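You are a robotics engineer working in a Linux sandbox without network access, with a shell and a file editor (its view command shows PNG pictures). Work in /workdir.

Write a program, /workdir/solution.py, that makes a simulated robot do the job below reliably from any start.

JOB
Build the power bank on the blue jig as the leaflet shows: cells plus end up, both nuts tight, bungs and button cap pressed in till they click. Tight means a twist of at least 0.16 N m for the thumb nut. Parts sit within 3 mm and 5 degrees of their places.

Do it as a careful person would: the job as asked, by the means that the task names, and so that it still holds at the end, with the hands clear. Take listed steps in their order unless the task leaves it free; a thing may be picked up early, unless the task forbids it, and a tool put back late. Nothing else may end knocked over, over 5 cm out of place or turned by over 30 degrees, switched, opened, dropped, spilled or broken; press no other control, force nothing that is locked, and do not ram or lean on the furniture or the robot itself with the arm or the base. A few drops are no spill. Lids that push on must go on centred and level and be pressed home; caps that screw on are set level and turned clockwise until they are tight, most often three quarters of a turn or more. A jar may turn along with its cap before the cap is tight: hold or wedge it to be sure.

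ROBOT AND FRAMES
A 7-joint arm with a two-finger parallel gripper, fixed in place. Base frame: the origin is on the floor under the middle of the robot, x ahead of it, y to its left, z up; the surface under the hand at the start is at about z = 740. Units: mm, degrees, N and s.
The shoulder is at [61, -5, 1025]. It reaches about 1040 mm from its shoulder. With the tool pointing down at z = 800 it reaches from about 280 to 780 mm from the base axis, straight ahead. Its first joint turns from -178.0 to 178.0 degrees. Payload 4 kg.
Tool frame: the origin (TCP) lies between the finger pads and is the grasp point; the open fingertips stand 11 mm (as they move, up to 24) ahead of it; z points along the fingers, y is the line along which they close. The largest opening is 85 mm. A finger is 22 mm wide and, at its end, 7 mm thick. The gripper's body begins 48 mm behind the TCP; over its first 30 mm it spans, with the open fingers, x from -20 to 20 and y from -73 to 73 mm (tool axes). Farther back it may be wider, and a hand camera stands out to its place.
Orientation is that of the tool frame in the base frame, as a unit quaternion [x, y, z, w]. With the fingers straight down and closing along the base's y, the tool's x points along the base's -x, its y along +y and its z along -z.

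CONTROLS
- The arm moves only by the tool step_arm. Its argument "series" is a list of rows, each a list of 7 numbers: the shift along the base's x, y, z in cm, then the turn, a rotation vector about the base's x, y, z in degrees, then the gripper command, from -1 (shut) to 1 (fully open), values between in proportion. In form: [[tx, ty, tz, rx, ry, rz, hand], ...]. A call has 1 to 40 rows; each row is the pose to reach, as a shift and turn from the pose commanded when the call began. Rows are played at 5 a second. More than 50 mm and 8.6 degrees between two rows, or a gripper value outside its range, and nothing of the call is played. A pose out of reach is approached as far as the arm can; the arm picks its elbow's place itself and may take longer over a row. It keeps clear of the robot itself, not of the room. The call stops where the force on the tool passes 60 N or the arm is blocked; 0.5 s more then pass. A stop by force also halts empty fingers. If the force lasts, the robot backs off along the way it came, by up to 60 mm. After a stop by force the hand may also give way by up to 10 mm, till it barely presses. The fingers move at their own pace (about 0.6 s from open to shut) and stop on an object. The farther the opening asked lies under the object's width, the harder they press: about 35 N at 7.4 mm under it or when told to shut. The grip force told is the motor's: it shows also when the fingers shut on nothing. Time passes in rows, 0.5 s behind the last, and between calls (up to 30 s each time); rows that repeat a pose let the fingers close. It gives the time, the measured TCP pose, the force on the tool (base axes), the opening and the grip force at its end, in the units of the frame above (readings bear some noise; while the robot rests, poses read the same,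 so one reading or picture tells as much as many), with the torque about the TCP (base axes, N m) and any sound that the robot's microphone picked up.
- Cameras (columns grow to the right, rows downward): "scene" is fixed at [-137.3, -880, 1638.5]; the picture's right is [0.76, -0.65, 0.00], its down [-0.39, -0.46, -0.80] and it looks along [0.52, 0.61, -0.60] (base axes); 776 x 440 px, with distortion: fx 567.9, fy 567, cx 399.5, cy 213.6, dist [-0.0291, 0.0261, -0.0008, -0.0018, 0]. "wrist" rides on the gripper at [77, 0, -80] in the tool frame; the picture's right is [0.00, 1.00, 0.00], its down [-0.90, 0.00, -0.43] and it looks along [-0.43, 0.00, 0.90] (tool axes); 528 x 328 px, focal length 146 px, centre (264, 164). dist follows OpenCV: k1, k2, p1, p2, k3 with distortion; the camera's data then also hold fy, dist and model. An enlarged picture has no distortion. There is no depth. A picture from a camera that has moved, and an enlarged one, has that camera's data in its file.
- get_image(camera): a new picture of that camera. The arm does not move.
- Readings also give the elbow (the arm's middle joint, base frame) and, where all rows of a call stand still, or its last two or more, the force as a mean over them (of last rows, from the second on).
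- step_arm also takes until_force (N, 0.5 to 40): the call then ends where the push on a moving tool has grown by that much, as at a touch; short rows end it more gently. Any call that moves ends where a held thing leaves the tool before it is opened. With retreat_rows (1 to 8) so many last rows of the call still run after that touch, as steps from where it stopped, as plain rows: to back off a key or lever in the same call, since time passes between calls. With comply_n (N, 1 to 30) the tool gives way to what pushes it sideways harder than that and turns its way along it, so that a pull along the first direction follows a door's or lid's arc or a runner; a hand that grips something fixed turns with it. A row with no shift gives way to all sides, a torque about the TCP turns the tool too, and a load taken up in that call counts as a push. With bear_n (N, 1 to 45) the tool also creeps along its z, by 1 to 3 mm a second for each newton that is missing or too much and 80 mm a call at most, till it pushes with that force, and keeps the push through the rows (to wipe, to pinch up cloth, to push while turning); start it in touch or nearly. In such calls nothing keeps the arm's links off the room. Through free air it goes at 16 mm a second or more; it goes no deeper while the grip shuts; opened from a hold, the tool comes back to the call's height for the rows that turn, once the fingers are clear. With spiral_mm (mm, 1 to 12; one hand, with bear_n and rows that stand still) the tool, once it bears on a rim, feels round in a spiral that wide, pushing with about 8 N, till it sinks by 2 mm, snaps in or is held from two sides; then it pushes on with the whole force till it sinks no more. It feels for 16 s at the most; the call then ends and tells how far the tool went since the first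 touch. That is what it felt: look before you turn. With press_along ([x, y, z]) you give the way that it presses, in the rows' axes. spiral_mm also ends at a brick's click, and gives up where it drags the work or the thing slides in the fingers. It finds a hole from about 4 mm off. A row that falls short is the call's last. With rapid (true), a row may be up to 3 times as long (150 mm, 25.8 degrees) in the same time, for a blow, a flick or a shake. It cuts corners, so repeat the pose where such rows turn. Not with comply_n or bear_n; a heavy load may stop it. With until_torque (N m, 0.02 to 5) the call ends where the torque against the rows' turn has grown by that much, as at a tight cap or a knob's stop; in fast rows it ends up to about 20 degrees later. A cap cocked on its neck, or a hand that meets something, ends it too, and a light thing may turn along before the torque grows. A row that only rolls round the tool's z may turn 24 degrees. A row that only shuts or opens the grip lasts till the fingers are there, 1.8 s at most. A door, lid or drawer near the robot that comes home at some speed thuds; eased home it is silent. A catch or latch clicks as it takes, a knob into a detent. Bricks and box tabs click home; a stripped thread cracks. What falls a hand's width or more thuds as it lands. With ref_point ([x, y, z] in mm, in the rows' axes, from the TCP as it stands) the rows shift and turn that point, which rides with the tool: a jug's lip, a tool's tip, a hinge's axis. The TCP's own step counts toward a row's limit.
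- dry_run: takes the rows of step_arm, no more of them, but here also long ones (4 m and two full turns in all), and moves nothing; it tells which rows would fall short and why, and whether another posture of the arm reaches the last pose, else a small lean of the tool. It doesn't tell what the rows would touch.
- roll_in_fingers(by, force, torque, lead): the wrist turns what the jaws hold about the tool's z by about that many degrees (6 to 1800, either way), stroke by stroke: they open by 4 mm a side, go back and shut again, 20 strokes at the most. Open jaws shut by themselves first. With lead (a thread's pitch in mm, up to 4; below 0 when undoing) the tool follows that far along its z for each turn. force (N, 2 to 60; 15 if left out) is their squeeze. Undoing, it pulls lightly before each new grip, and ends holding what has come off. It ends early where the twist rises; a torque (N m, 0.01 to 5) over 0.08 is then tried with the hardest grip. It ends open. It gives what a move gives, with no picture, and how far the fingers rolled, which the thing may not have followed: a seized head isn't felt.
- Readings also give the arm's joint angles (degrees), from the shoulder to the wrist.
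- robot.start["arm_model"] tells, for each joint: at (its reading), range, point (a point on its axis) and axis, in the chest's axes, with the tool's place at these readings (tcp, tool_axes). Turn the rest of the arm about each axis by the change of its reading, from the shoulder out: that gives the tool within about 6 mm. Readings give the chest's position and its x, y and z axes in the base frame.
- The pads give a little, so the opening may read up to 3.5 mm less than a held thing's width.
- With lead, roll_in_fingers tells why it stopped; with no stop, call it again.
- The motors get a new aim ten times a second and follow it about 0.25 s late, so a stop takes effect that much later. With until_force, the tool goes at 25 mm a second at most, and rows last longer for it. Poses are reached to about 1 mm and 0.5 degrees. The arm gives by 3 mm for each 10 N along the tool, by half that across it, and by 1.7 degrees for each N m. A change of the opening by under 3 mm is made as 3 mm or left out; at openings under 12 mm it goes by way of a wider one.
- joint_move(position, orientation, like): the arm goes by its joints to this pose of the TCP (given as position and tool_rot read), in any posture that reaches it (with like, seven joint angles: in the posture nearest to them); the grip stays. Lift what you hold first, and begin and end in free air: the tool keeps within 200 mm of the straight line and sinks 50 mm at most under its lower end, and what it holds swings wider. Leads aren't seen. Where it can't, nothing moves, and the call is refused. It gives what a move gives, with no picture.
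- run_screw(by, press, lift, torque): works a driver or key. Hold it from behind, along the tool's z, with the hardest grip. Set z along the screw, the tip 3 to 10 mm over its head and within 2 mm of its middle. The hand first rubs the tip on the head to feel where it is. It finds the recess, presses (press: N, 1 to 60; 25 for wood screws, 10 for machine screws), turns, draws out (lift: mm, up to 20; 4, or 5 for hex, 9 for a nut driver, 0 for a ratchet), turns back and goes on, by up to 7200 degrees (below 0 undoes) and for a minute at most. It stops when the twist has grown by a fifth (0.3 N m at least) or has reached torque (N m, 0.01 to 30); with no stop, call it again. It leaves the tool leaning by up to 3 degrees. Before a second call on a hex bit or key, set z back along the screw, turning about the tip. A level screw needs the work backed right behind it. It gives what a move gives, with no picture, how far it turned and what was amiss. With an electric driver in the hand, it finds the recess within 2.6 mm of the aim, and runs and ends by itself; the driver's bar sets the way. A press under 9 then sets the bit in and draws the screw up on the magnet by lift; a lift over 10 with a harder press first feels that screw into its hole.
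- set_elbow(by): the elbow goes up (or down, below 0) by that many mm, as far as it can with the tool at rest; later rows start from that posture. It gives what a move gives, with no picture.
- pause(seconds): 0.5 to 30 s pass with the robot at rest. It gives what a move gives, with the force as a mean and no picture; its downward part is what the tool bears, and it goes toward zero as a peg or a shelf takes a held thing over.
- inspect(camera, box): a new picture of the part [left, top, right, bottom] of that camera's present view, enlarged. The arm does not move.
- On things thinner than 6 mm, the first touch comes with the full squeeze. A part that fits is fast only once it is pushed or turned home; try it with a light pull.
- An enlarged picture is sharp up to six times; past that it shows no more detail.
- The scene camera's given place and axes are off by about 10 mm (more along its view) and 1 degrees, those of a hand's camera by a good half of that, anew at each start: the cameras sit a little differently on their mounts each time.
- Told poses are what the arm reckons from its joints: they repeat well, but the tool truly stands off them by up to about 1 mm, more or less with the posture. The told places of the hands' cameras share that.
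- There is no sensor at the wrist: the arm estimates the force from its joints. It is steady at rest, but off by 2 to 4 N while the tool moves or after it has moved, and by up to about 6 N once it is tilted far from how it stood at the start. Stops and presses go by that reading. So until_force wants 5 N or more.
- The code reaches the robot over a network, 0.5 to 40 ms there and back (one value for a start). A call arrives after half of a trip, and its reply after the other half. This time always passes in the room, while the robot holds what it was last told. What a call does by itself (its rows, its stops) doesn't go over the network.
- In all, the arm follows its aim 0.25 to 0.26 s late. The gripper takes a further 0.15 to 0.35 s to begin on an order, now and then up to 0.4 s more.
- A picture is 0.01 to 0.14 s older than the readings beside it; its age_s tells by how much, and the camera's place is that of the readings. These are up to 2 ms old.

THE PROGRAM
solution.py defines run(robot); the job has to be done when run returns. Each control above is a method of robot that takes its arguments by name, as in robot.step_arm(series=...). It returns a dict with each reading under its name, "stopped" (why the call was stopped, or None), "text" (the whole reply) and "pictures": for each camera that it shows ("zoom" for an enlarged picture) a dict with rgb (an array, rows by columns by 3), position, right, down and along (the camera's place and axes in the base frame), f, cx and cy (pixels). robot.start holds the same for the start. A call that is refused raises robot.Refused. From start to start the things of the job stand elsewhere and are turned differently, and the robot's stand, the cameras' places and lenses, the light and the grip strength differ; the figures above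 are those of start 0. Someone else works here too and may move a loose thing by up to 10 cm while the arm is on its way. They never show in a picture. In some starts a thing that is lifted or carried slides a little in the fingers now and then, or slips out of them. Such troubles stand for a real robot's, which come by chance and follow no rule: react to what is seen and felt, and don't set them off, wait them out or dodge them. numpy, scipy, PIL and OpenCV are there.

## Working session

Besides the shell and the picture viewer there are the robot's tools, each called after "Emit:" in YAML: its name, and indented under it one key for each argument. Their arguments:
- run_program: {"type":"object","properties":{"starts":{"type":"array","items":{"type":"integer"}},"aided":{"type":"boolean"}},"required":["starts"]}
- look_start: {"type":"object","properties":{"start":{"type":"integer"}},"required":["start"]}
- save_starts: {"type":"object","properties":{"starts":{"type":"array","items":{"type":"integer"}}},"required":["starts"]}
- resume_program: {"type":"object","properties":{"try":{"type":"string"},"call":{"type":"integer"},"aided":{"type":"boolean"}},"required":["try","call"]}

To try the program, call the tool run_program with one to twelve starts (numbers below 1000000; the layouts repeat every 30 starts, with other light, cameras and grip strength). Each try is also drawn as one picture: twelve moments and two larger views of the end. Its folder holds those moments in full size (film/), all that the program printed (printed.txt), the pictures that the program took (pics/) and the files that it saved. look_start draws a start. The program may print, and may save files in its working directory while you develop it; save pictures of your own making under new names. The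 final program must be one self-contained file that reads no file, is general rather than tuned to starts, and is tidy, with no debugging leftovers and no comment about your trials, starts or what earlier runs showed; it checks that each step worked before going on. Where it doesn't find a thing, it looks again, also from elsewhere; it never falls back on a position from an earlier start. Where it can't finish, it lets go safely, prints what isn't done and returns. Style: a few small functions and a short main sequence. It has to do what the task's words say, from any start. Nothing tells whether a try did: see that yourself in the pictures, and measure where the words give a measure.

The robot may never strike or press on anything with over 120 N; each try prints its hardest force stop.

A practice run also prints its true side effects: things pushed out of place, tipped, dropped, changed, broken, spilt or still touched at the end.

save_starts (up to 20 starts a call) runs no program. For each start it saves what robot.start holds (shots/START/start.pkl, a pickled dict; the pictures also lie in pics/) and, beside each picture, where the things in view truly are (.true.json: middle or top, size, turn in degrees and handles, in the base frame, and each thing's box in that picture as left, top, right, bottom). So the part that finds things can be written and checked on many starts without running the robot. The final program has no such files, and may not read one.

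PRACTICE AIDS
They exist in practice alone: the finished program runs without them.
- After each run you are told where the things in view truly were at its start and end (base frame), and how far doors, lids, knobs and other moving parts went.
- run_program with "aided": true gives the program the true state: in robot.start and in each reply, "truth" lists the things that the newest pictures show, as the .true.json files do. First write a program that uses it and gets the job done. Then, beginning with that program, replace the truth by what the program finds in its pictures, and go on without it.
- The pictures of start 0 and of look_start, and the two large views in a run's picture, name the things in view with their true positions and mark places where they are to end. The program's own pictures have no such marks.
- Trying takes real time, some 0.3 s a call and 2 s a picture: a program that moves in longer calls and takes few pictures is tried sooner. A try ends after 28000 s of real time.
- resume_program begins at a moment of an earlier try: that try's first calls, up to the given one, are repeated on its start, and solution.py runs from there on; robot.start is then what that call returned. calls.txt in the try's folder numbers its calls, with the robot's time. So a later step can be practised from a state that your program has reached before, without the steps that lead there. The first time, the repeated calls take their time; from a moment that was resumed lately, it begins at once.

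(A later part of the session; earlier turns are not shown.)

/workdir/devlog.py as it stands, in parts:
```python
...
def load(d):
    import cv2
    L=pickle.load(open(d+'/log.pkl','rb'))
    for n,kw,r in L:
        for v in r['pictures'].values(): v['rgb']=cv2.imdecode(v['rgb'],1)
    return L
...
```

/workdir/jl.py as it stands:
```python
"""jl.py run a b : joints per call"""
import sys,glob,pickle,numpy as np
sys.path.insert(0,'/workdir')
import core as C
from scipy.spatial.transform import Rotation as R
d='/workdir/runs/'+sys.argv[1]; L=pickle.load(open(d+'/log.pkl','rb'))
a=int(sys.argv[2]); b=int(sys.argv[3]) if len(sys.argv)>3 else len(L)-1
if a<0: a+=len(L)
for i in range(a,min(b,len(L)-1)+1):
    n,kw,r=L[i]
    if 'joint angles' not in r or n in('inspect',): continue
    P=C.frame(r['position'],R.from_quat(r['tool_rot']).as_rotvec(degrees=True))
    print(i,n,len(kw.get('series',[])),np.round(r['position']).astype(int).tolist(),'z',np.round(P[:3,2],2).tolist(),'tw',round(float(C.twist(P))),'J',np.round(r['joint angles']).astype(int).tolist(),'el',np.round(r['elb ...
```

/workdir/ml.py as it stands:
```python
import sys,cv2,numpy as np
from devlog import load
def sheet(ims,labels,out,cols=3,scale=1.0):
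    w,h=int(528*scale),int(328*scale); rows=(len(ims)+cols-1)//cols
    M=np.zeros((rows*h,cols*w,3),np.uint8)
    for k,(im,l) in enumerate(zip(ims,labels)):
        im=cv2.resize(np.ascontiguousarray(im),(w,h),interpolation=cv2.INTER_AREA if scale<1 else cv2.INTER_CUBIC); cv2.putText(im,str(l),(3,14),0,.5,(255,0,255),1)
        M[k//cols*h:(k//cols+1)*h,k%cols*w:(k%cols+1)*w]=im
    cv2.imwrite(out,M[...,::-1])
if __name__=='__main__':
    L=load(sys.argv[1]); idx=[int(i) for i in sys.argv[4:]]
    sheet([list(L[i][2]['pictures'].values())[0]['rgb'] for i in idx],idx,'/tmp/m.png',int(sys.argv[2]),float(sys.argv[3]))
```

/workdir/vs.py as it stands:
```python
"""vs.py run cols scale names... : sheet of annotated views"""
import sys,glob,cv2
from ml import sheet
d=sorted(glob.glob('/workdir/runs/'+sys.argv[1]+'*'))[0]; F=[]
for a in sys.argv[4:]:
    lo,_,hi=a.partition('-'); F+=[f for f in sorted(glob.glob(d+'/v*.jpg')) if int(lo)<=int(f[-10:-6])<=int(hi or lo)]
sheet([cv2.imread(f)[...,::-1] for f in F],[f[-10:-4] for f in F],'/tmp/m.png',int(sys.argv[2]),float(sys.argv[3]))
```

```bash
cd /workdir; for s in 3 6; do echo "#### $s"; grep -v '\] lower\|stock\|checkpoint\|\] jig' runs/023_start$s/trace.txt | cut -c1-200; done
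```

```text
#### 3
[2] astray [144.6, -19.7, 134.8, 89.9, 14.4, 76.3, -11.7] [0.0, 15.99, 0.0, 88.66, 0.0, 75.35, -0.0] [0.0, 0.3, 0.3]
[56] ===== topple cradle
[62] measure cradle(668.9,332.0,753.1 y89.1 t0.6 s0.77) cradle(668.9,332.0,753.2 y89.1 t1.2 s0.76)
[62] plan 2.05 26 [11, 11] drop 0 tool z [0.01, 0.17, -0.99] [-0.16, 0.08, -0.98] held [6.17, -0.0, 36.81]
[65] hover cradle(668.5,332.0,753.1 y89.2 t0.6 s0.59) [-0.4, -0.06, -0.01]
[68] grip 25.9 31.9 [-1.2, 1.5, 1.9]
[72] held 0.72 shift [-0.01, 0.05, 0.15] turn [-0.0, -0.01, 0.01] 25.9
[72] held 0.71 shift [-0.04, 0.06, 0.29] turn [-0.0, -0.0, 0.01] 25.9
[75] ===== right cradle
[81] measure cradle(358.4,-131.8,757.8 y160.6 t90.0 s0.17) cradle(358.2,-131.8,757.5 y160.6 t94.7 s0.18)
[88] around cradle(366.4,-103.8,755.8 y160.7 t97.0 s0.61)
[94] measure cradle(366.4,-104.0,755.6 y160.6 t96.9 s0.61) cradle(366.4,-103.9,755.5 y160.6 t96.2 s0.61)
[94] located cradle(366.4,-104.0,755.6 y160.6 t96.9 s0.61)
[94] plan 6.83 5 [11, 11] drop 0 tool z [-0.2, -0.57, -0.8] [0.4, 0.77, -0.5] held [-56.95, 69.0, 55.99]
[97] hover cradle(366.3,-104.2,755.7 y160.7 t96.9 s0.51) [-0.03, -0.27, 0.07]
[100] grip 4.8 32.5 [2.7, 0.2, 2.1]
[104] held 0.14 shift [-0.02, -0.0, 0.0] turn [0.0, -0.0, -0.0] 4.8
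[104] held 0.18 shift [-2.37, -6.0, 1.6] turn [-0.0, -0.94, -0.0] 4.8
[115] measure cradle(355.1,568.9,752.8 y162.4 t0.2 s0.76) cradle(355.1,569.0,752.8 y162.4 t0.5 s0.76)
[115] located cradle(355.1,568.9,752.8 y162.4 t0.2 s0.76)
[115] ===== topple sleeve
[122] measure sleeve(701.2,478.2,786.5 y7.5 t0.1 s0.68) sleeve(701.2,478.2,786.5 y7.5 t0.1 s0.68)
[122] plan 2.77 32 [11, 11] drop 0 tool z [0.5, 0.06, -0.87] [-0.18, -0.47, -0.87] held [-45.5, -0.0, 85.53]
[125] hover sleeve(701.2,478.3,786.5 y7.3 t0.1 s0.56) [-0.03, 0.11, -0.07]
[128] grip 31.9 30.7 [1.4, 2.1, 1.3]
[133] held 0.58 shift [-0.19, -0.23, 0.32] turn [-0.0, -0.03, -0.04] 31.9
[133] held 0.6 shift [-0.92, -0.15, 1.56] turn [0.02, 1.14, -0.07] 31.9
[136] ===== right sleeve
[137] astray [-134.0, 44.2, -80.9, 107.8, -130.9, -61.7, 165.7] [-85.45, 17.99, -0.0, 109.44, -8.01, 44.55, 39.58] [0.04, 0.3, -0.17]
[148] measure sleeve(349.9,-356.8,785.7 y68.7 t0.1 s0.71) sleeve(349.9,-356.8,785.7 y68.7 t0.2 s0.71)
[148] located sleeve(349.9,-356.8,785.7 y68.7 t0.1 s0.71)
[148] plan 0.26 32 [11, 11] drop 0 tool z [-0.0, -0.0, -1.0] [-0.0, -0.0, -1.0] held [0.0, -0.0, 93.72]
[150] hover sleeve(350.0,-356.9,785.6 y68.7 t0.1 s0.61) [0.07, -0.07, -0.08]
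[153] grip 31.9 28.9 [-0.8, 2.0, 1.4]
[157] held 0.6 shift [-0.06, -0.09, 0.11] turn [-0.01, 0.09, 0.01] 31.9
[157] held 0.66 shift [-0.29, -0.09, 0.29] turn [-0.01, 0.48, 0.01] 31.9
[168] measure sleeve(350.0,-361.9,786.1 y-51.4 t0.2 s0.78) sleeve(349.9,-361.9,786.1 y-51.4 t0.2 s0.78)
[168] located sleeve(350.0,-361.9,786.1 y-51.4 t0.2 s0.78)
[168] ===== flip contact bar
[174] measure bar(523.4,-121.1,760.8 y89.9 t0.5 s0.76) bar(523.4,-121.1,760.8 y89.9 t1.3 s0.75)
[174] plan 1.95 24 [11, 11] drop 0.16 tool z [-0.01, 0.17, -0.99] [-0.16, 0.07, -0.98] held [3.56, -0.0, 26.15]
[176] hover bar(523.5,-121.3,760.8 y90.0 t0.5 s0.76) [0.13, -0.16, 0.04]
[179] grip 24.0 35.3 [-0.6, 1.6, 1.3]
[183] held 0.74 shift [0.05, -0.05, 0.07] turn [0.01, -0.17, 0.02] 24.0
[183] held 0.75 shift [0.0, -0.04, 0.29] turn [0.01, -0.39, 0.03] 24.0
[194] measure bar(368.3,-126.3,744.6 y157.4 t1.1 s0.72) bar(368.3,-126.3,744.5 y157.4 t1.9 s0.72)
[194] flip plan True
[194] plan 10.89 24 [11, 11] drop 17.92 tool z [-0.66, 0.26, -0.71] [0.15, 0.85, -0.5] held [-40.67, 0.0, 65.95]
[196] hover bar(366.8,-125.2,744.6 y157.3 t179.0 s0.82) [-1.54, 1.13, 0.05]
[199] grip 24.0 29.9 [-2.4, -1.2, 3.4]
[202] astray [3.3, 87.7, -86.6, 54.3, 51.8, 35.6, 40.4] [25.42, 64.28, 0.0, 56.19, -76.05, 46.43, 105.01] [0.25, -0.32, -0.44]
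[209] held 0.62 shift [-0.05, -0.03, -0.47] turn [-0.01, 0.05, -0.03] 24.0
[209] held 0.63 shift [0.21, -0.02, -0.78] turn [-0.01, 0.1, -0.03] 24.0
[215] laid bar(691.7,524.6,745.0 y-100.3 t0.0 s0.72)
[221] ===== flip lid
[223] astray [-6.6, 41.4, 51.5, 89.0, -43.3, 60.7, 57.6] [-36.6, 33.99, -0.0, 87.55, -5.56, 49.52, 28.41] [0.04, 0.36, -0.08]
[232] measure lid(653.6,-121.0,760.6 y90.0 t0.1 s0.65) lid(653.6,-121.0,760.6 y90.0 t1.0 s0.65)
[232] plan 2.1 32 [11, 11] drop 0.17 tool z [-0.0, 0.17, -0.99] [-0.16, 0.07, -0.98] held [3.39, -0.0, 25.6]
[234] hover lid(653.7,-120.8,760.7 y90.1 t0.1 s0.70) [0.08, 0.27, 0.09]
[237] grip 31.9 29.4 [-0.4, 0.8, 0.4]
[241] held 0.67 shift [0.09, -0.08, -0.21] turn [-0.01, -0.14, -0.05] 31.9
[241] held 0.68 shift [0.06, -0.07, -0.12] turn [-0.01, -0.26, -0.04] 31.9
[252] measure lid(364.1,-125.9,743.9 y-22.1 t0.5 s0.63) lid(364.1,-125.9,743.9 y-22.1 t0.9 s0.63)
[252] flip plan True
[252] plan 11.71 32 [11, 11] drop 16.92 tool z [-0.66, 0.26, -0.7] [0.55, 0.67, -0.5] held [-40.67, 0.0, 67.39]
[254] hover lid(362.4,-125.1,744.0 y-22.4 t179.5 s0.83) [-1.77, 0.82, 0.18]
[257] grip 31.9 35.1 [-3.3, 0.8, 5.5]
[260] astray [6.2, 71.4, -45.9, 56.2, 22.3, 9.0, 26.8] [22.86, 63.35, 0.0, 57.42, -84.74, 23.73, 98.89] [-0.31, 0.11, -0.49]
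[265] held 0.67 shift [0.19, 0.17, -0.39] turn [-0.01, 0.13, -0.04] 31.9
[265] held 0.71 shift [0.97, 0.1, -1.41] turn [-0.03, 0.27, -0.06] 31.9
[271] laid lid(813.7,442.6,744.5 y-129.6 t0.0 s0.63)
[273] astray [-2.5, 63.2, -45.6, 55.5, 43.9, 50.2, -6.2] [14.03, 55.74, 0.0, 56.9, -9.94, 43.69, 22.15] [-0.42, -0.21, 0.06]
[282] ===== flip board
[289] measure board(588.8,-120.7,757.1 y89.9 t0.2 s0.56) board(588.8,-120.7,757.0 y90.0 t2.0 s0.56)
#### 6
[2] astray [141.0, -21.2, 128.9, 90.0, 16.9, 76.9, -14.1] [0.0, 15.99, 0.0, 88.66, 0.0, 75.35, -0.0] [0.1, -0.2, -0.1]
[56] ===== topple cradle
[62] measure cradle(683.5,199.9,751.9 y5.8 t0.2 s0.83) cradle(683.5,199.8,751.9 y5.8 t0.2 s0.83)
[62] plan 1.86 26 [11, 11] drop 0 tool z [-0.0, -0.0, -1.0] [-0.0, -0.0, -1.0] held [-19.0, -0.0, 37.17]
[64] hover cradle(683.8,199.3,751.9 y5.7 t0.2 s0.56) [0.31, -0.51, 0.01]
[67] grip 26.0 32.6 [-1.1, 0.0, -0.4]
[71] held 0.71 shift [-0.08, -0.08, -0.09] turn [0.0, -0.03, -0.03] 26.0
[71] held 0.71 shift [-0.07, -0.08, -0.12] turn [0.0, -0.08, -0.03] 26.0
[74] ===== right cradle
[80] measure cradle(351.3,-347.0,752.1 y-45.9 t0.1 s0.77) cradle(351.3,-347.0,752.1 y-45.9 t0.3 s0.76)
[80] located cradle(351.3,-347.0,752.1 y-45.9 t0.1 s0.77)
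[80] plan 0.36 5 [11, 11] drop 0 tool z [0.0, 0.0, -1.0] [0.0, -0.0, -1.0] held [0.0, 69.0, 118.49]
[82] hover cradle(351.0,-347.1,752.1 y-45.8 t0.1 s0.82) [-0.31, -0.1, -0.0]
[85] grip 4.8 34.0 [0.1, -0.5, 0.5]
[90] held 0.76 shift [0.32, -0.24, 0.62] turn [0.02, -0.02, -0.03] 4.8
[90] held 0.75 shift [0.2, -0.15, 0.85] turn [0.01, -0.24, -0.04] 4.8
[101] measure cradle(349.8,570.6,752.0 y-26.9 t0.4 s0.73) cradle(349.9,570.6,752.0 y-26.9 t0.8 s0.73)
[101] located cradle(349.8,570.6,752.0 y-26.9 t0.4 s0.73)
[101] ===== topple sleeve
[108] measure sleeve(640.0,376.6,785.2 y71.2 t0.1 s0.67) sleeve(640.0,376.6,785.2 y71.2 t0.2 s0.67)
[108] plan 0.82 32 [11, 11] drop 0 tool z [0.05, 0.16, -0.99] [0.03, -0.17, -0.98] held [-15.8, -0.0, 92.34]
[110] hover sleeve(640.1,376.5,785.1 y71.2 t0.1 s0.59) [0.1, -0.06, -0.09]
[113] grip 32.0 30.7 [0.9, 0.8, -1.0]
[117] held 0.6 shift [-0.05, -0.07, 0.28] turn [-0.0, 0.03, -0.01] 32.0
[117] held 0.61 shift [-0.15, -0.04, 0.79] turn [0.0, 0.49, -0.03] 32.0
[120] ===== right sleeve
[121] astray [-124.9, 26.3, -53.8, 110.1, 23.1, 46.4, 10.7] [-85.43, 16.92, -0.0, 111.3, -8.33, 43.9, 40.95] [0.16, -0.27, 0.53]
[130] measure sleeve(337.2,-343.6,755.7 y99.9 t90.0 s0.21) sleeve(337.2,-343.5,755.7 y99.9 t90.0 s0.21)
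[136] around sleeve(306.5,-349.6,755.4 y99.7 t89.9 s0.75)
[143] measure sleeve(307.0,-349.1,755.7 y99.7 t90.2 s0.77) sleeve(307.0,-349.1,755.8 y99.7 t90.2 s0.77)
[143] located sleeve(307.0,-349.1,755.7 y99.7 t90.2 s0.77)
[143] plan 8.56 2.0 [11, 11] drop 0 tool z [-0.7, -0.12, -0.7] [0.66, -0.24, -0.71] held [-67.16, -78.0, 103.75]
[146] hover sleeve(306.5,-349.0,755.8 y99.7 t90.2 s0.73) [-0.49, 0.12, 0.04]
[150] grip 2.4 31.3 [1.8, 1.3, -0.1]
[153] astray [-120.1, 50.3, -56.1, 124.4, 9.5, -1.1, 55.2] [-82.32, 34.11, -0.0, 125.93, 83.77, -39.0, -28.69] [-0.06, 0.52, -0.5]
[158] held 0.24 shift [-0.06, 0.05, -0.12] turn [0.03, 0.02, -0.03] 2.4
[158] held 0.63 shift [-2.77, 0.08, 3.14] turn [-0.01, -0.73, 0.0] 2.4
[164] astray [-47.4, 22.0, 50.8, 113.0, -32.3, 49.8, 65.7] [-85.33, 17.36, -0.0, 111.61, -8.43, 43.15, 41.05] [0.03, 0.22, 0.42]
[173] measure sleeve(351.5,-346.7,784.8 y69.6 t0.2 s0.72) sleeve(351.5,-346.6,784.8 y69.6 t0.3 s0.72)
[173] located sleeve(351.5,-346.7,784.8 y69.6 t0.2 s0.72)
[173] ===== flip contact bar
[179] measure bar(557.4,-145.1,760.0 y86.4 t0.1 s0.79) bar(557.4,-145.1,760.0 y86.4 t0.9 s0.79)
[179] plan 1.34 24 [11, 11] drop 0 tool z [-0.0, -0.0, -1.0] [-0.0, -0.0, -1.0] held [0.0, -0.0, 25.28]
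[181] hover bar(557.7,-144.8,760.0 y86.4 t0.1 s0.72) [0.3, 0.27, 0.03]
[184] grip 24.0 29.0 [0.1, 0.4, -1.7]
[188] held 0.71 shift [0.4, -0.09, -0.17] turn [-0.0, -0.28, -0.06] 24.0
[188] held 0.76 shift [0.42, -0.07, 0.59] turn [-0.0, -1.02, -0.05] 24.0
[199] measure bar(470.6,-48.6,749.1 y-6.2 t3.1 s0.76) bar(470.5,-48.5,749.0 y-6.2 t3.4 s0.76)
[199] flip plan True
[199] plan 13.04 24 [11, 11] drop 16.19 tool z [-0.66, 0.07, -0.74] [0.59, -0.63, -0.5] held [-42.67, 0.0, 65.95]
[200] astray [-11.3, 63.4, -20.0, 40.1, 12.6, 117.3, -9.0] [-6.43, 73.03, -0.0, 38.0, 0.36, 110.84, 0.15] [-4.98, 13.9, 110.41]
```

```bash
cd /workdir && rm -f /tmp/m.png; python vs.py 023_start3 3 0.9 104 209-221 265-282 && python jl.py 023_start6 197; echo; grep -v '\] lower\|checkpoint\|\] jig' runs/023_start7/trace.txt | cut -c1-170 | awk 'NR<45'; python jl.py 023_start7 -8
```

```text
198 step_arm 10 [400, 173, 890] z [0.17, -0.02, -0.99] tw -34 J [5, 21, -34, 119, 29, 40, -66] el [210, 8, 1418] None
200 step_arm 16 [541, -43, 915] z [-0.63, 0.07, -0.78] tw -1 J [-11, 63, -20, 40, 13, 117, -9] el [427, -79, 1215] None
201 step_arm 4 [542, -42, 926] z [-0.62, 0.07, -0.78] tw -1 J [-4, 61, 4, 40, -3, 117, 1] el [426, -33, 1229] None

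[50] stock jig(545.9,104.4,744.9 y89.9 t0.0 s0.70) leaflet(832.6,-62.4,766.6 y88.4 t1.8 s0.61) tray(512.5,-196.0,744.9 y-76.6 t0.5 s0.61) rack(536.1,354.7,749.7 y89.9 t0.
[50] ===== topple cradle
[56] measure cradle(681.9,269.5,751.7 y11.6 t0.1 s0.83) cradle(681.9,269.5,751.7 y11.6 t0.1 s0.83)
[56] plan 2.88 26 [11, 11] drop 0 tool z [0.17, 0.03, -0.99] [-0.06, -0.16, -0.98] held [-10.17, -0.0, 38.31]
[58] hover cradle(682.0,269.3,751.6 y11.5 t0.1 s0.78) [0.09, -0.12, -0.05]
[61] grip 26.0 26.1 [-0.3, 0.5, 1.5]
[65] held 0.81 shift [-0.2, -0.03, 0.1] turn [0.01, -0.06, -0.04] 26.0
[65] held 0.82 shift [-0.35, -0.04, 0.28] turn [0.01, -0.26, -0.04] 26.0
[68] ===== right cradle
[69] astray [-121.4, 30.6, -50.4, 111.3, 28.4, 42.2, 5.6] [-85.58, 21.3, -0.0, 112.61, -9.11, 38.15, 41.07] [0.18, 0.85, -0.27]
[78] measure cradle(366.4,-362.0,754.6 y-110.5 t97.0 s0.11) cradle(367.7,-361.3,755.7 y-109.7 t99.7 s0.12)
[84] around cradle(376.9,-371.6,756.2 y-122.2 t96.4 s0.37)
[90] measure cradle(376.6,-372.2,757.8 y-122.2 t95.8 s0.31) cradle(376.5,-372.2,757.9 y-122.2 t95.4 s0.31)
[90] around cradle(359.2,-400.3,755.7 y-122.2 t96.5 s0.22)
[97] measure cradle(375.9,-372.2,756.5 y-122.3 t90.1 s0.27) cradle(376.9,-372.2,756.7 y-122.2 t94.7 s0.35)
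[97] around cradle(473.8,-192.0,767.0 y41.8 t0.0 s0.15)
[103] measure cradle(486.7,-177.0,765.7 y103.4 t0.0 s0.15) cradle(486.7,-177.1,765.7 y103.5 t0.2 s0.14)
[104] astray [-130.2, 28.2, -74.4, 103.1, 16.0, 61.7, 52.9] [-78.41, 11.03, -0.0, 104.95, -16.69, 61.98, 86.03] [-0.58, -0.66, -0.02]
[137] stock jig(545.9,104.4,744.9 y89.9 t0.0 s0.70) leaflet(834.3,-62.0,767.1 y88.4 t2.1 s0.59) tray(512.2,-196.6,743.7 y-76.3 t0.4 s0.51) rack(535.1,354.9,751.3 y89.9 t0
[144] measure cradle(558.7,-113.4,752.9 y-76.5 t97.5 s0.27) cradle(561.4,-112.1,747.5 y-76.4 t96.1 s0.28)
[151] measure cradle(376.8,-372.1,756.9 y-122.3 t95.6 s0.31) cradle(377.1,-372.0,756.1 y-122.3 t94.4 s0.33)
[157] measure cradle(574.7,-187.0,759.8 y103.5 t0.1 s0.17) cradle(574.6,-186.8,759.9 y103.7 t1.5 s0.17)
[160] astray [-46.8, 13.5, -52.3, 124.8, 21.7, 33.6, -21.5] [-1.54, 7.5, -0.0, 126.16, 0.0, 31.34, -0.0] [-0.02, 0.05, -0.08]
[167] measure cradle(546.7,-9.0,758.3 y90.2 t0.0 s0.15) cradle(546.8,-8.8,758.2 y90.1 t0.7 s0.15)
[197] stock jig(545.9,104.4,744.9 y89.9 t0.0 s0.70) leaflet(832.3,-63.3,766.6 y88.4 t1.8 s0.63) tray(512.4,-196.1,744.9 y-76.5 t0.2 s0.61) rack(536.1,354.2,749.6 y89.8 t0
[204] measure cradle(376.8,-372.1,756.8 y-122.3 t95.6 s0.32) cradle(377.2,-371.9,756.0 y-122.2 t94.6 s0.33)
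[210] measure cradle(552.4,-117.9,764.5 y-76.5 t97.0 s0.28) cradle(553.4,-117.7,764.5 y-76.6 t101.7 s0.31)
[216] measure cradle(542.4,-20.7,748.8 y100.5 t0.1 s0.17) cradle(542.7,-20.3,748.8 y100.5 t3.0 s0.16)
[247] stock jig(545.9,104.4,744.9 y89.9 t0.0 s0.70) leaflet(832.6,-57.8,766.5 y88.4 t1.7 s0.52) tray(512.3,-196.1,744.8 y-76.6 t0.4 s0.60) rack(536.3,354.1,749.8 y89.8 t0
[254] measure cradle(377.1,-372.0,756.9 y-122.3 t95.6 s0.32) cradle(377.3,-371.9,756.4 y-122.2 t94.4 s0.34)
[254] located cradle(377.1,-372.0,756.9 y-122.3 t95.6 s0.32)
[254] plan 7.63 5 [11, 11] drop 0 tool z [0.65, -0.41, -0.64] [-0.03, 0.71, -0.71] held [-45.03, 69.0, 66.53]
[256] astray [-130.6, 84.7, -72.4, 139.0, -31.8, -43.3, -68.0] [-85.65, 48.66, -0.0, 140.31, 48.2, -56.25, -171.31] [0.09, -0.35, -0.1]
[263] hover cradle(376.4,-369.6,756.9 y-120.0 t95.6 s0.14) [-0.67, 2.38, -0.0]
[263] TROUBLE the cradle has moved
[267] astray [-40.4, 33.1, 61.4, 109.8, -45.8, 54.8, 74.2] [-81.8, 22.98, -0.0, 108.3, -8.2, 40.53, 38.1] [-0.02, 0.14, 0.21]
[276] measure cradle(376.8,-372.0,756.7 y-122.3 t95.6 s0.31) cradle(377.1,-371.8,755.9 y-122.2 t94.5 s0.32)
[282] around cradle(379.1,-367.8,756.4 y-122.4 t96.2 s0.36)
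[288] measure cradle(377.0,-372.1,757.4 y-122.3 t95.7 s0.31) cradle(377.1,-372.0,757.2 y-122.2 t94.9 s0.32)
[288] around cradle(361.9,-395.0,756.4 y-122.3 t96.4 s0.26)
[295] measure cradle(375.6,-374.1,756.8 y-122.4 t95.7 s0.28) cradle(377.1,-371.8,756.2 y-122.2 t94.2 s0.35)
[296] astray [-125.8, 21.6, -63.1, 103.8, 6.4, 59.6, 62.4] [-78.41, 11.03, -0.0, 104.95, -16.69, 61.98, 86.03] [0.02, 0.24, -0.02]
[329] stock jig(545.9,104.4,744.9 y89.9 t0.0 s0.70) leaflet(834.4,-61.8,767.1 y88.4 t2.1 s0.59) tray(512.2,-196.3,743.9 y-76.3 t0.5 s0.49) rack(535.3,354.9,751.6 y89.8 t0
[336] measure cradle(557.1,-118.2,756.4 y103.5 t97.3 s0.28) cradle(558.2,-116.7,753.8 y103.5 t102.6 s0.35)
952 step_arm 17 [119, -420, 884] z [0.11, -0.14, -0.98] tw 30 J [-96, 23, -13, 113, -1, 36, 33] el [38, -161, 1413] None
954 step_arm 13 [282, -286, 914] z [0.11, -0.14, -0.98] tw 0 J [-66, 12, -16, 122, 6, 36, -6] el [90, -82, 1436] None
956 step_arm 13 [453, -160, 884] z [0.11, -0.14, -0.98] tw -30 J [-30, 23, -16, 113, 20, 38, -52] el [200, -89, 1412] None
958 step_arm 16 [341, -435, 914] z [0.08, 0.69, -0.72] tw -39 J [-74, 68, -22, 32, -6, 117, -38] el [165, -376, 1182] None
959 step_arm 4 [340, -436, 927] z [0.09, 0.68, -0.73] tw -39 J [-75, 68, -26, 32, -3, 118, -40] el [157, -376, 1186] None
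```

View /tmp/m.png

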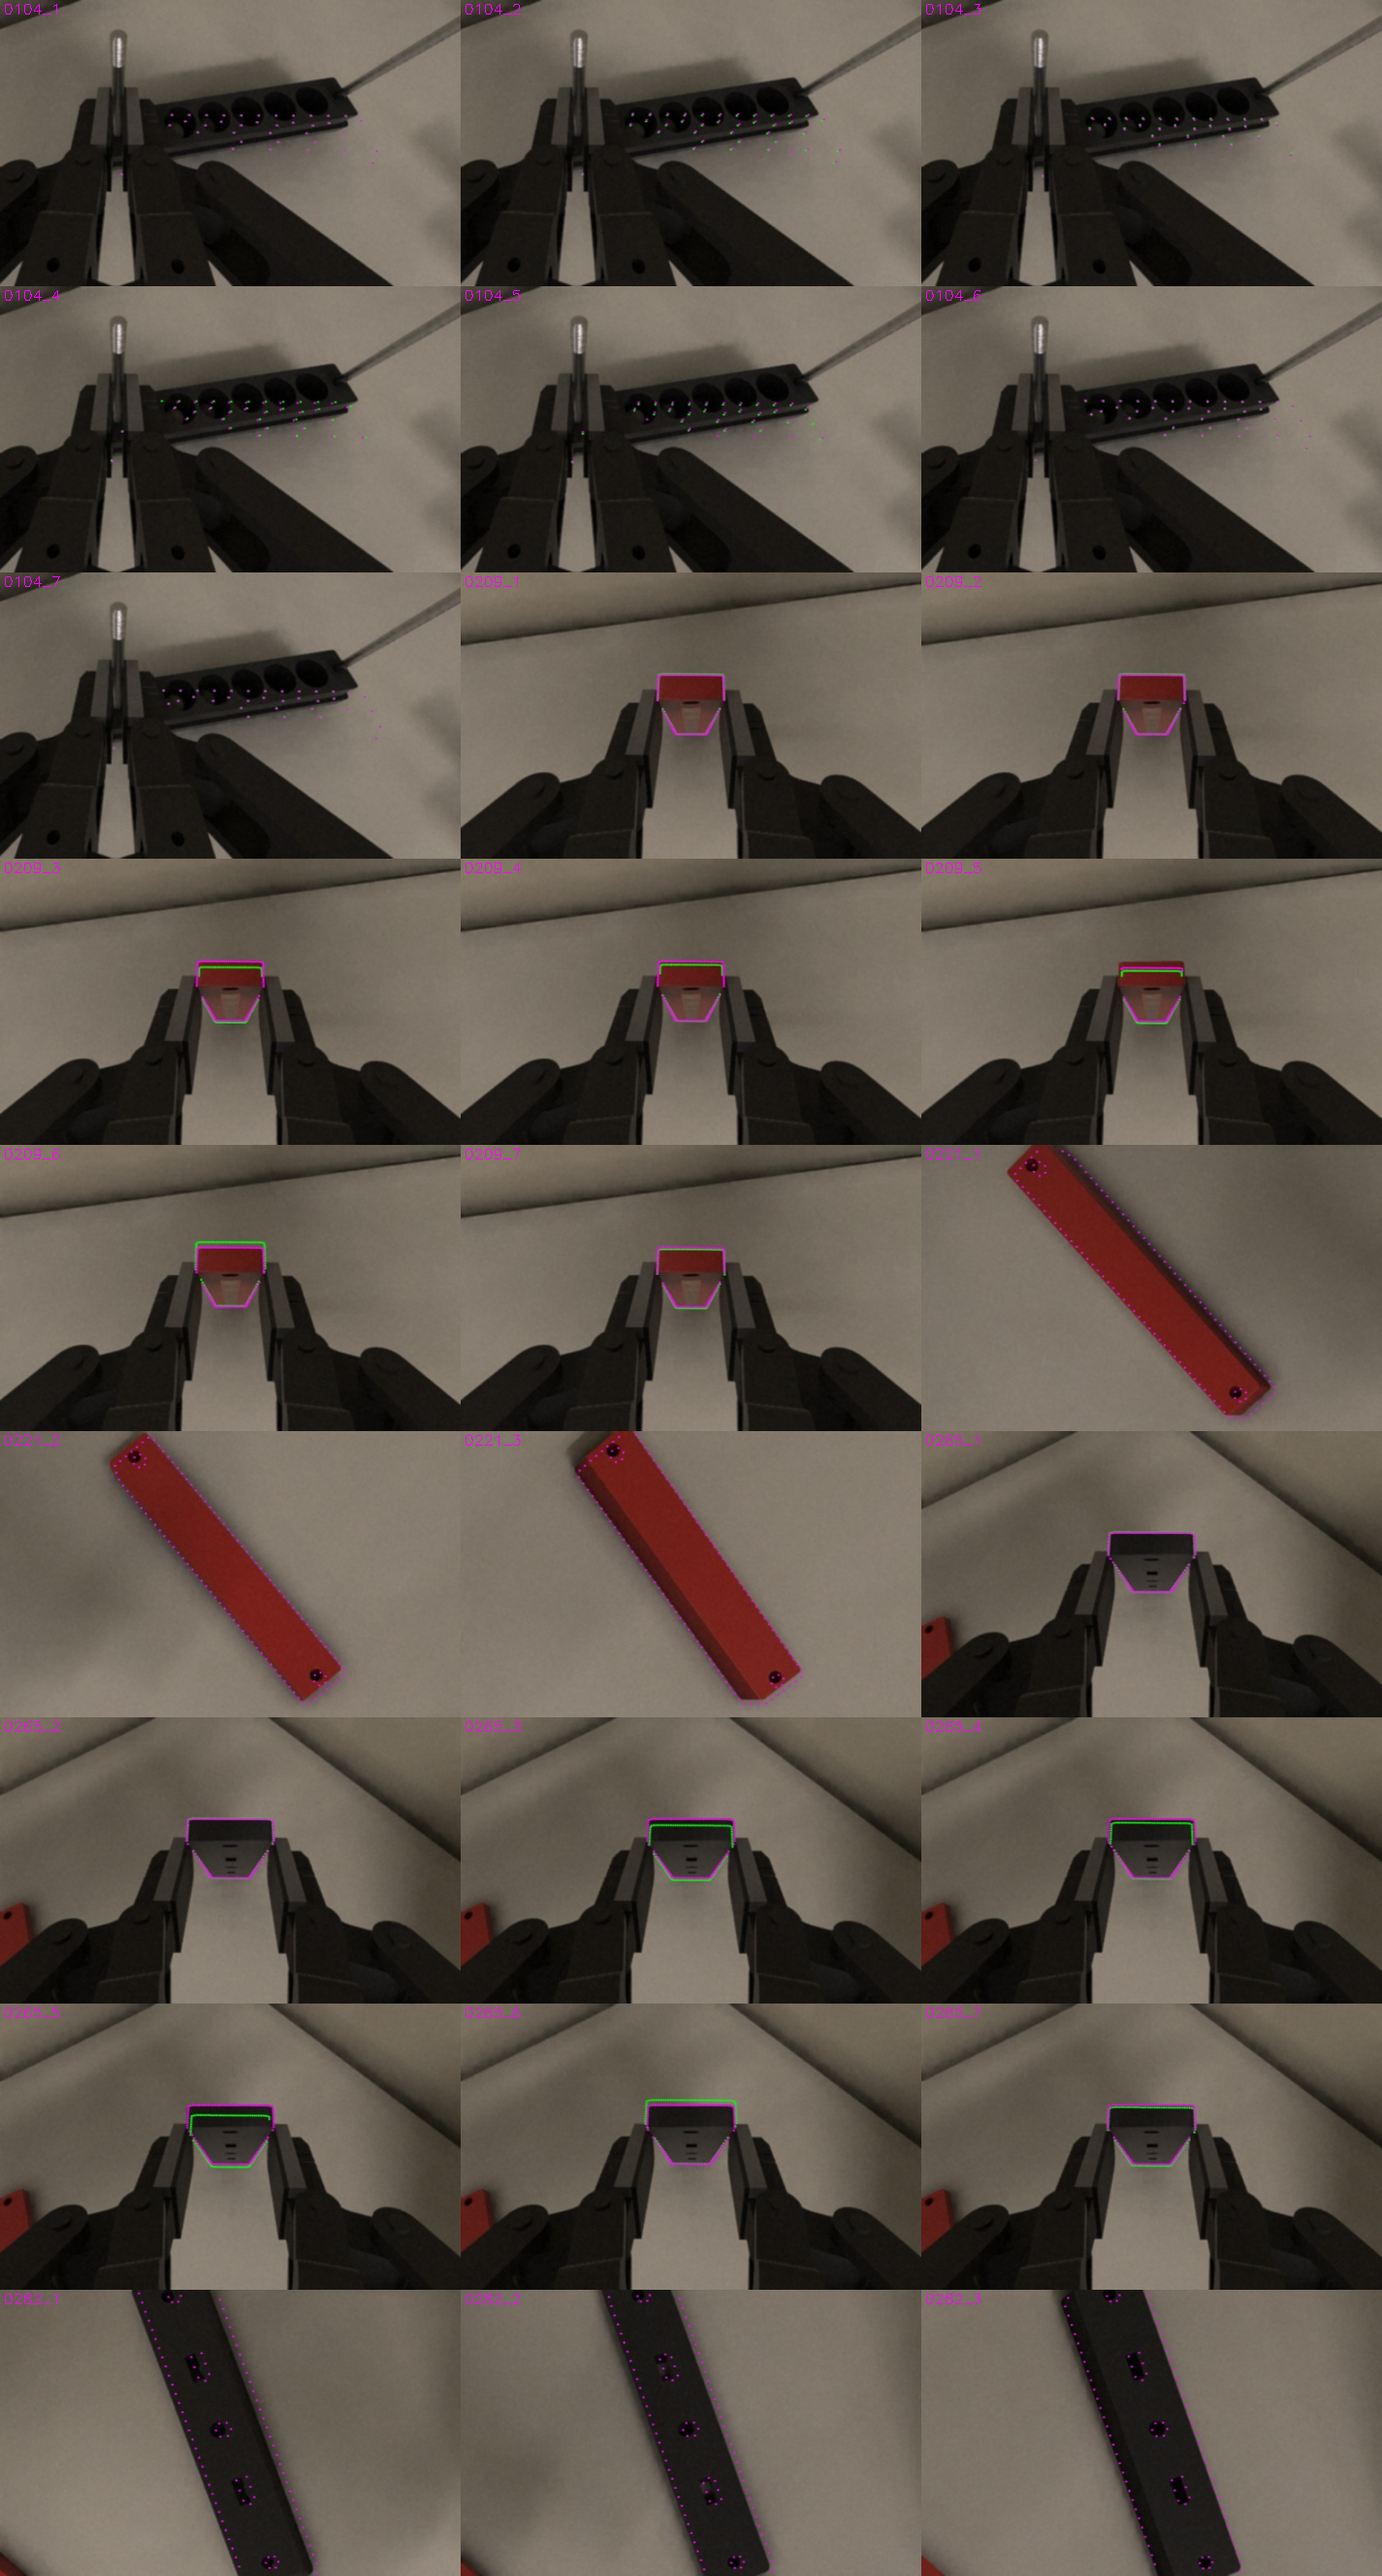

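```bash
cd /workdir && rm -f /tmp/m.png; python - <<'E'
import sys; sys.path.insert(0,'/workdir')
from off import *
L=load('runs/023_start3'); ims=[];names=[]
for i in (172,176,230,234,285,287,289):
    for k in range(i,i-3,-1):
        if 'zoom' in L[k][2]['pictures']: ims.append(np.clip(L[k][2]['pictures']['zoom']['rgb']*1.5,0,255).astype(np.uint8)); names.append(str(k)); break
for k in (1,2): ims.append(cv2.imread(f'runs/023_start7/v0090_{k}.jpg')[...,::-1]); names.append('s7')
sheet(ims,names,'/tmp/m.png',3,1.0)
E
```

```text
(no output)
```

View /tmp/m.png

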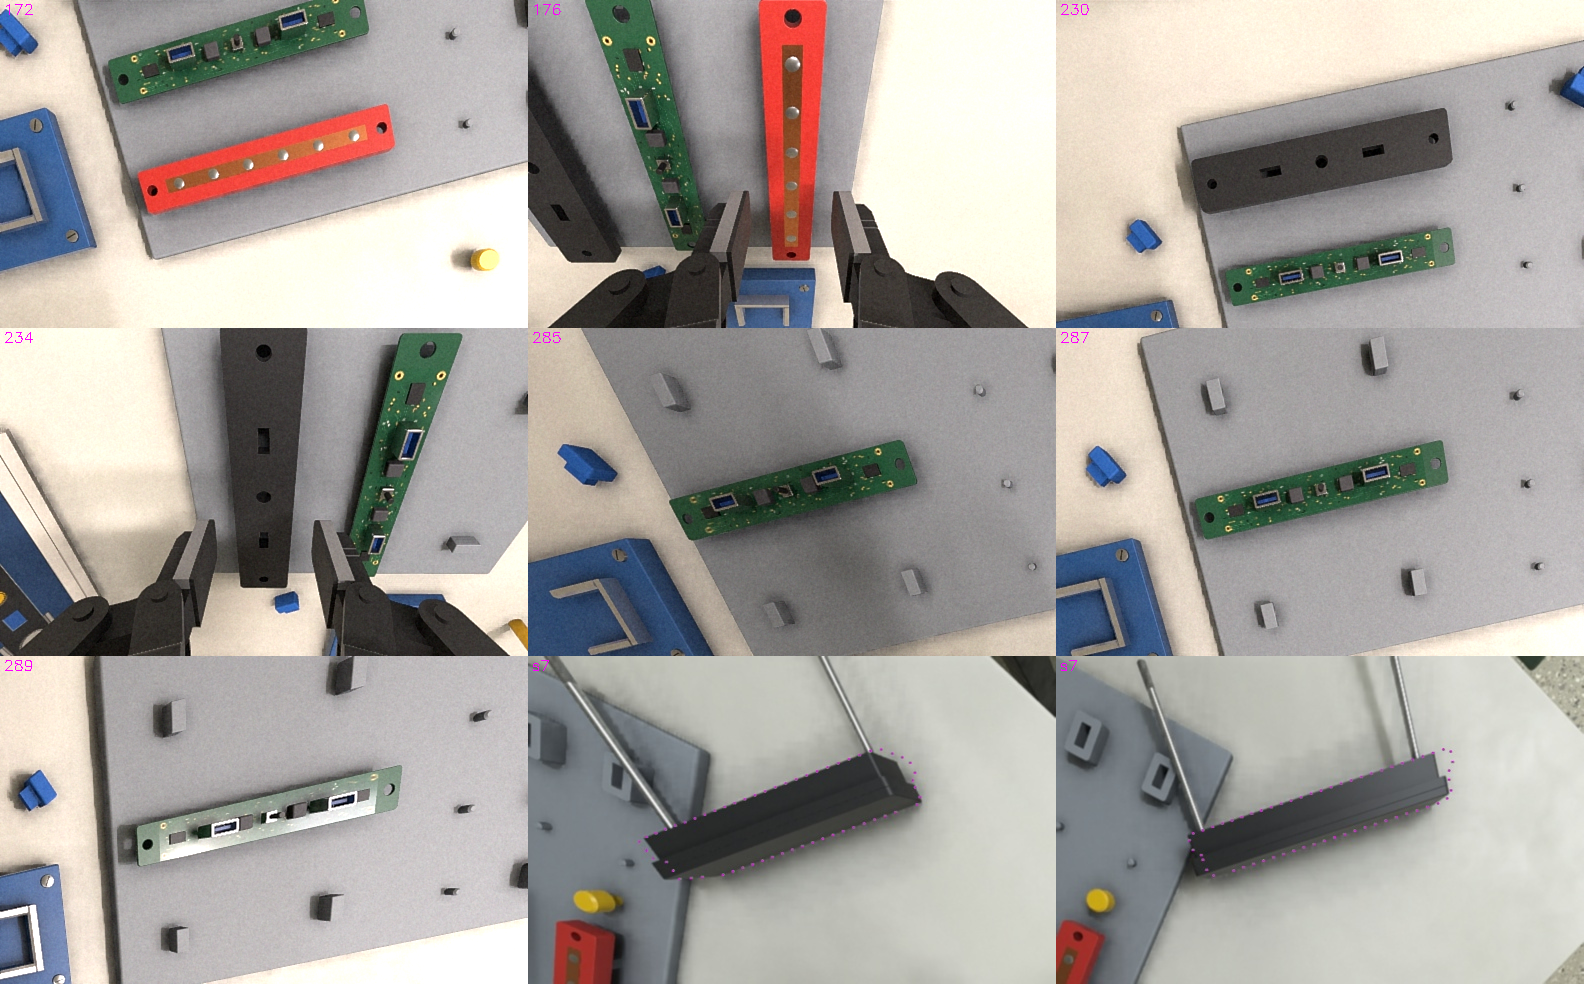

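```bash
cd /workdir && rm -f /tmp/m.png; python vs.py 022_start10 3 0.9 539; grep -A3 'stock' runs/022_start10/trace.txt | head -1 | tr ')' '\n' | grep -i 'bung\|tray\|jig'; tail -32 runs/022_start10/trace.txt | head -20 | cut -c1-180
```

```text
[51] stock jig(547.4,155.2,745.7 y90.0 t0.0 s0.67
 tray(592.9,-135.1,744.6 y-90.1 t0.2 s0.51
 bung(538.4,32.5,745.9 y-99.0 t90.0 s0.61
 bung(480.5,-196.8,748.6 y-26.9 t90.1 s0.53
[496] measure cap(724.7,-282.7,747.8 y20.3 t0.2 s0.65) cap(724.6,-282.8,747.9 y19.8 t0.9 s0.64)
[496] plan 0.73 14 [11, 11] drop 0 tool z [0.16, -0.08, -0.98] [0.16, -0.07, -0.98] held [-4.85, -0.0, 26.74]
[498] hover cap(724.2,-282.8,747.8 y20.5 t0.2 s0.66) [-0.42, -0.14, -0.0]
[500] lower [0] end [0.25, 0.11, 0.5] False [-0.9, -0.8, -2.8] [0.23, -0.13, 0.17] 25.2
[501] grip 13.6 28.5 [-1.0, -0.8, -2.8]
[505] held 0.71 shift [-0.39, -0.04, -0.02] turn [-0.01, -0.08, -0.0] 13.6
[505] held 0.7 shift [-0.31, -0.04, -0.24] turn [-0.01, -1.05, -0.0] 13.6
[507] lower [1, -3] end [0.51, 0.04, -0.44] False [-3.0, -1.2, 1.3] [0.22, -0.62, 0.18] 13.6
[517] measure cap(342.2,351.4,747.4 y-6.8 t0.1 s0.64) cap(342.2,351.3,747.3 y-157.0 t0.5 s0.64)
[517] plan 2.87 14 [11, 11] drop 0 tool z [0.0, 0.0, -1.0] [0.0, 0.0, -1.0] held [0.0, -0.0, 34.99]
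[519] hover cap(342.0,350.9,747.4 y-6.8 t0.1 s0.66) [-0.11, -0.46, -0.0]
[521] lower [0] end [0.01, -0.38, 0.8] False [-1.1, 0.5, -3.4] [-0.08, -0.26, 0.33] 25.5
[522] grip 13.9 26.4 [-1.0, 0.3, -3.5]
[525] held 0.68 shift [-0.53, 0.07, -0.31] turn [-0.01, -0.01, 0.0] 13.9
[525] held 0.69 shift [-0.92, 0.07, -0.02] turn [-0.01, -1.41, -0.0] 13.9
[525] guide lid(548.0,155.7,856.7 y89.8 t0.0 s0.61) [-0.09, 0.38, 0.0]
[528] lower [6.5, -1.0] end [-0.01, 0.13, 0.33] False [0.5, 0.5, 1.0] [-0.02, 0.16, 0.5] 13.9
[529] press [0.59, 0.33, -4.27] : [0.9, 0.1, -4.6]
c snap stopped in row 10: it sank and bears again, or is held from two sides; the commanded pose is now the measured one
[532] confirm cap(548.2,155.9,862.2 y89.8 t0.0 s0.72) [0.14, 0.53, -0.17]
```

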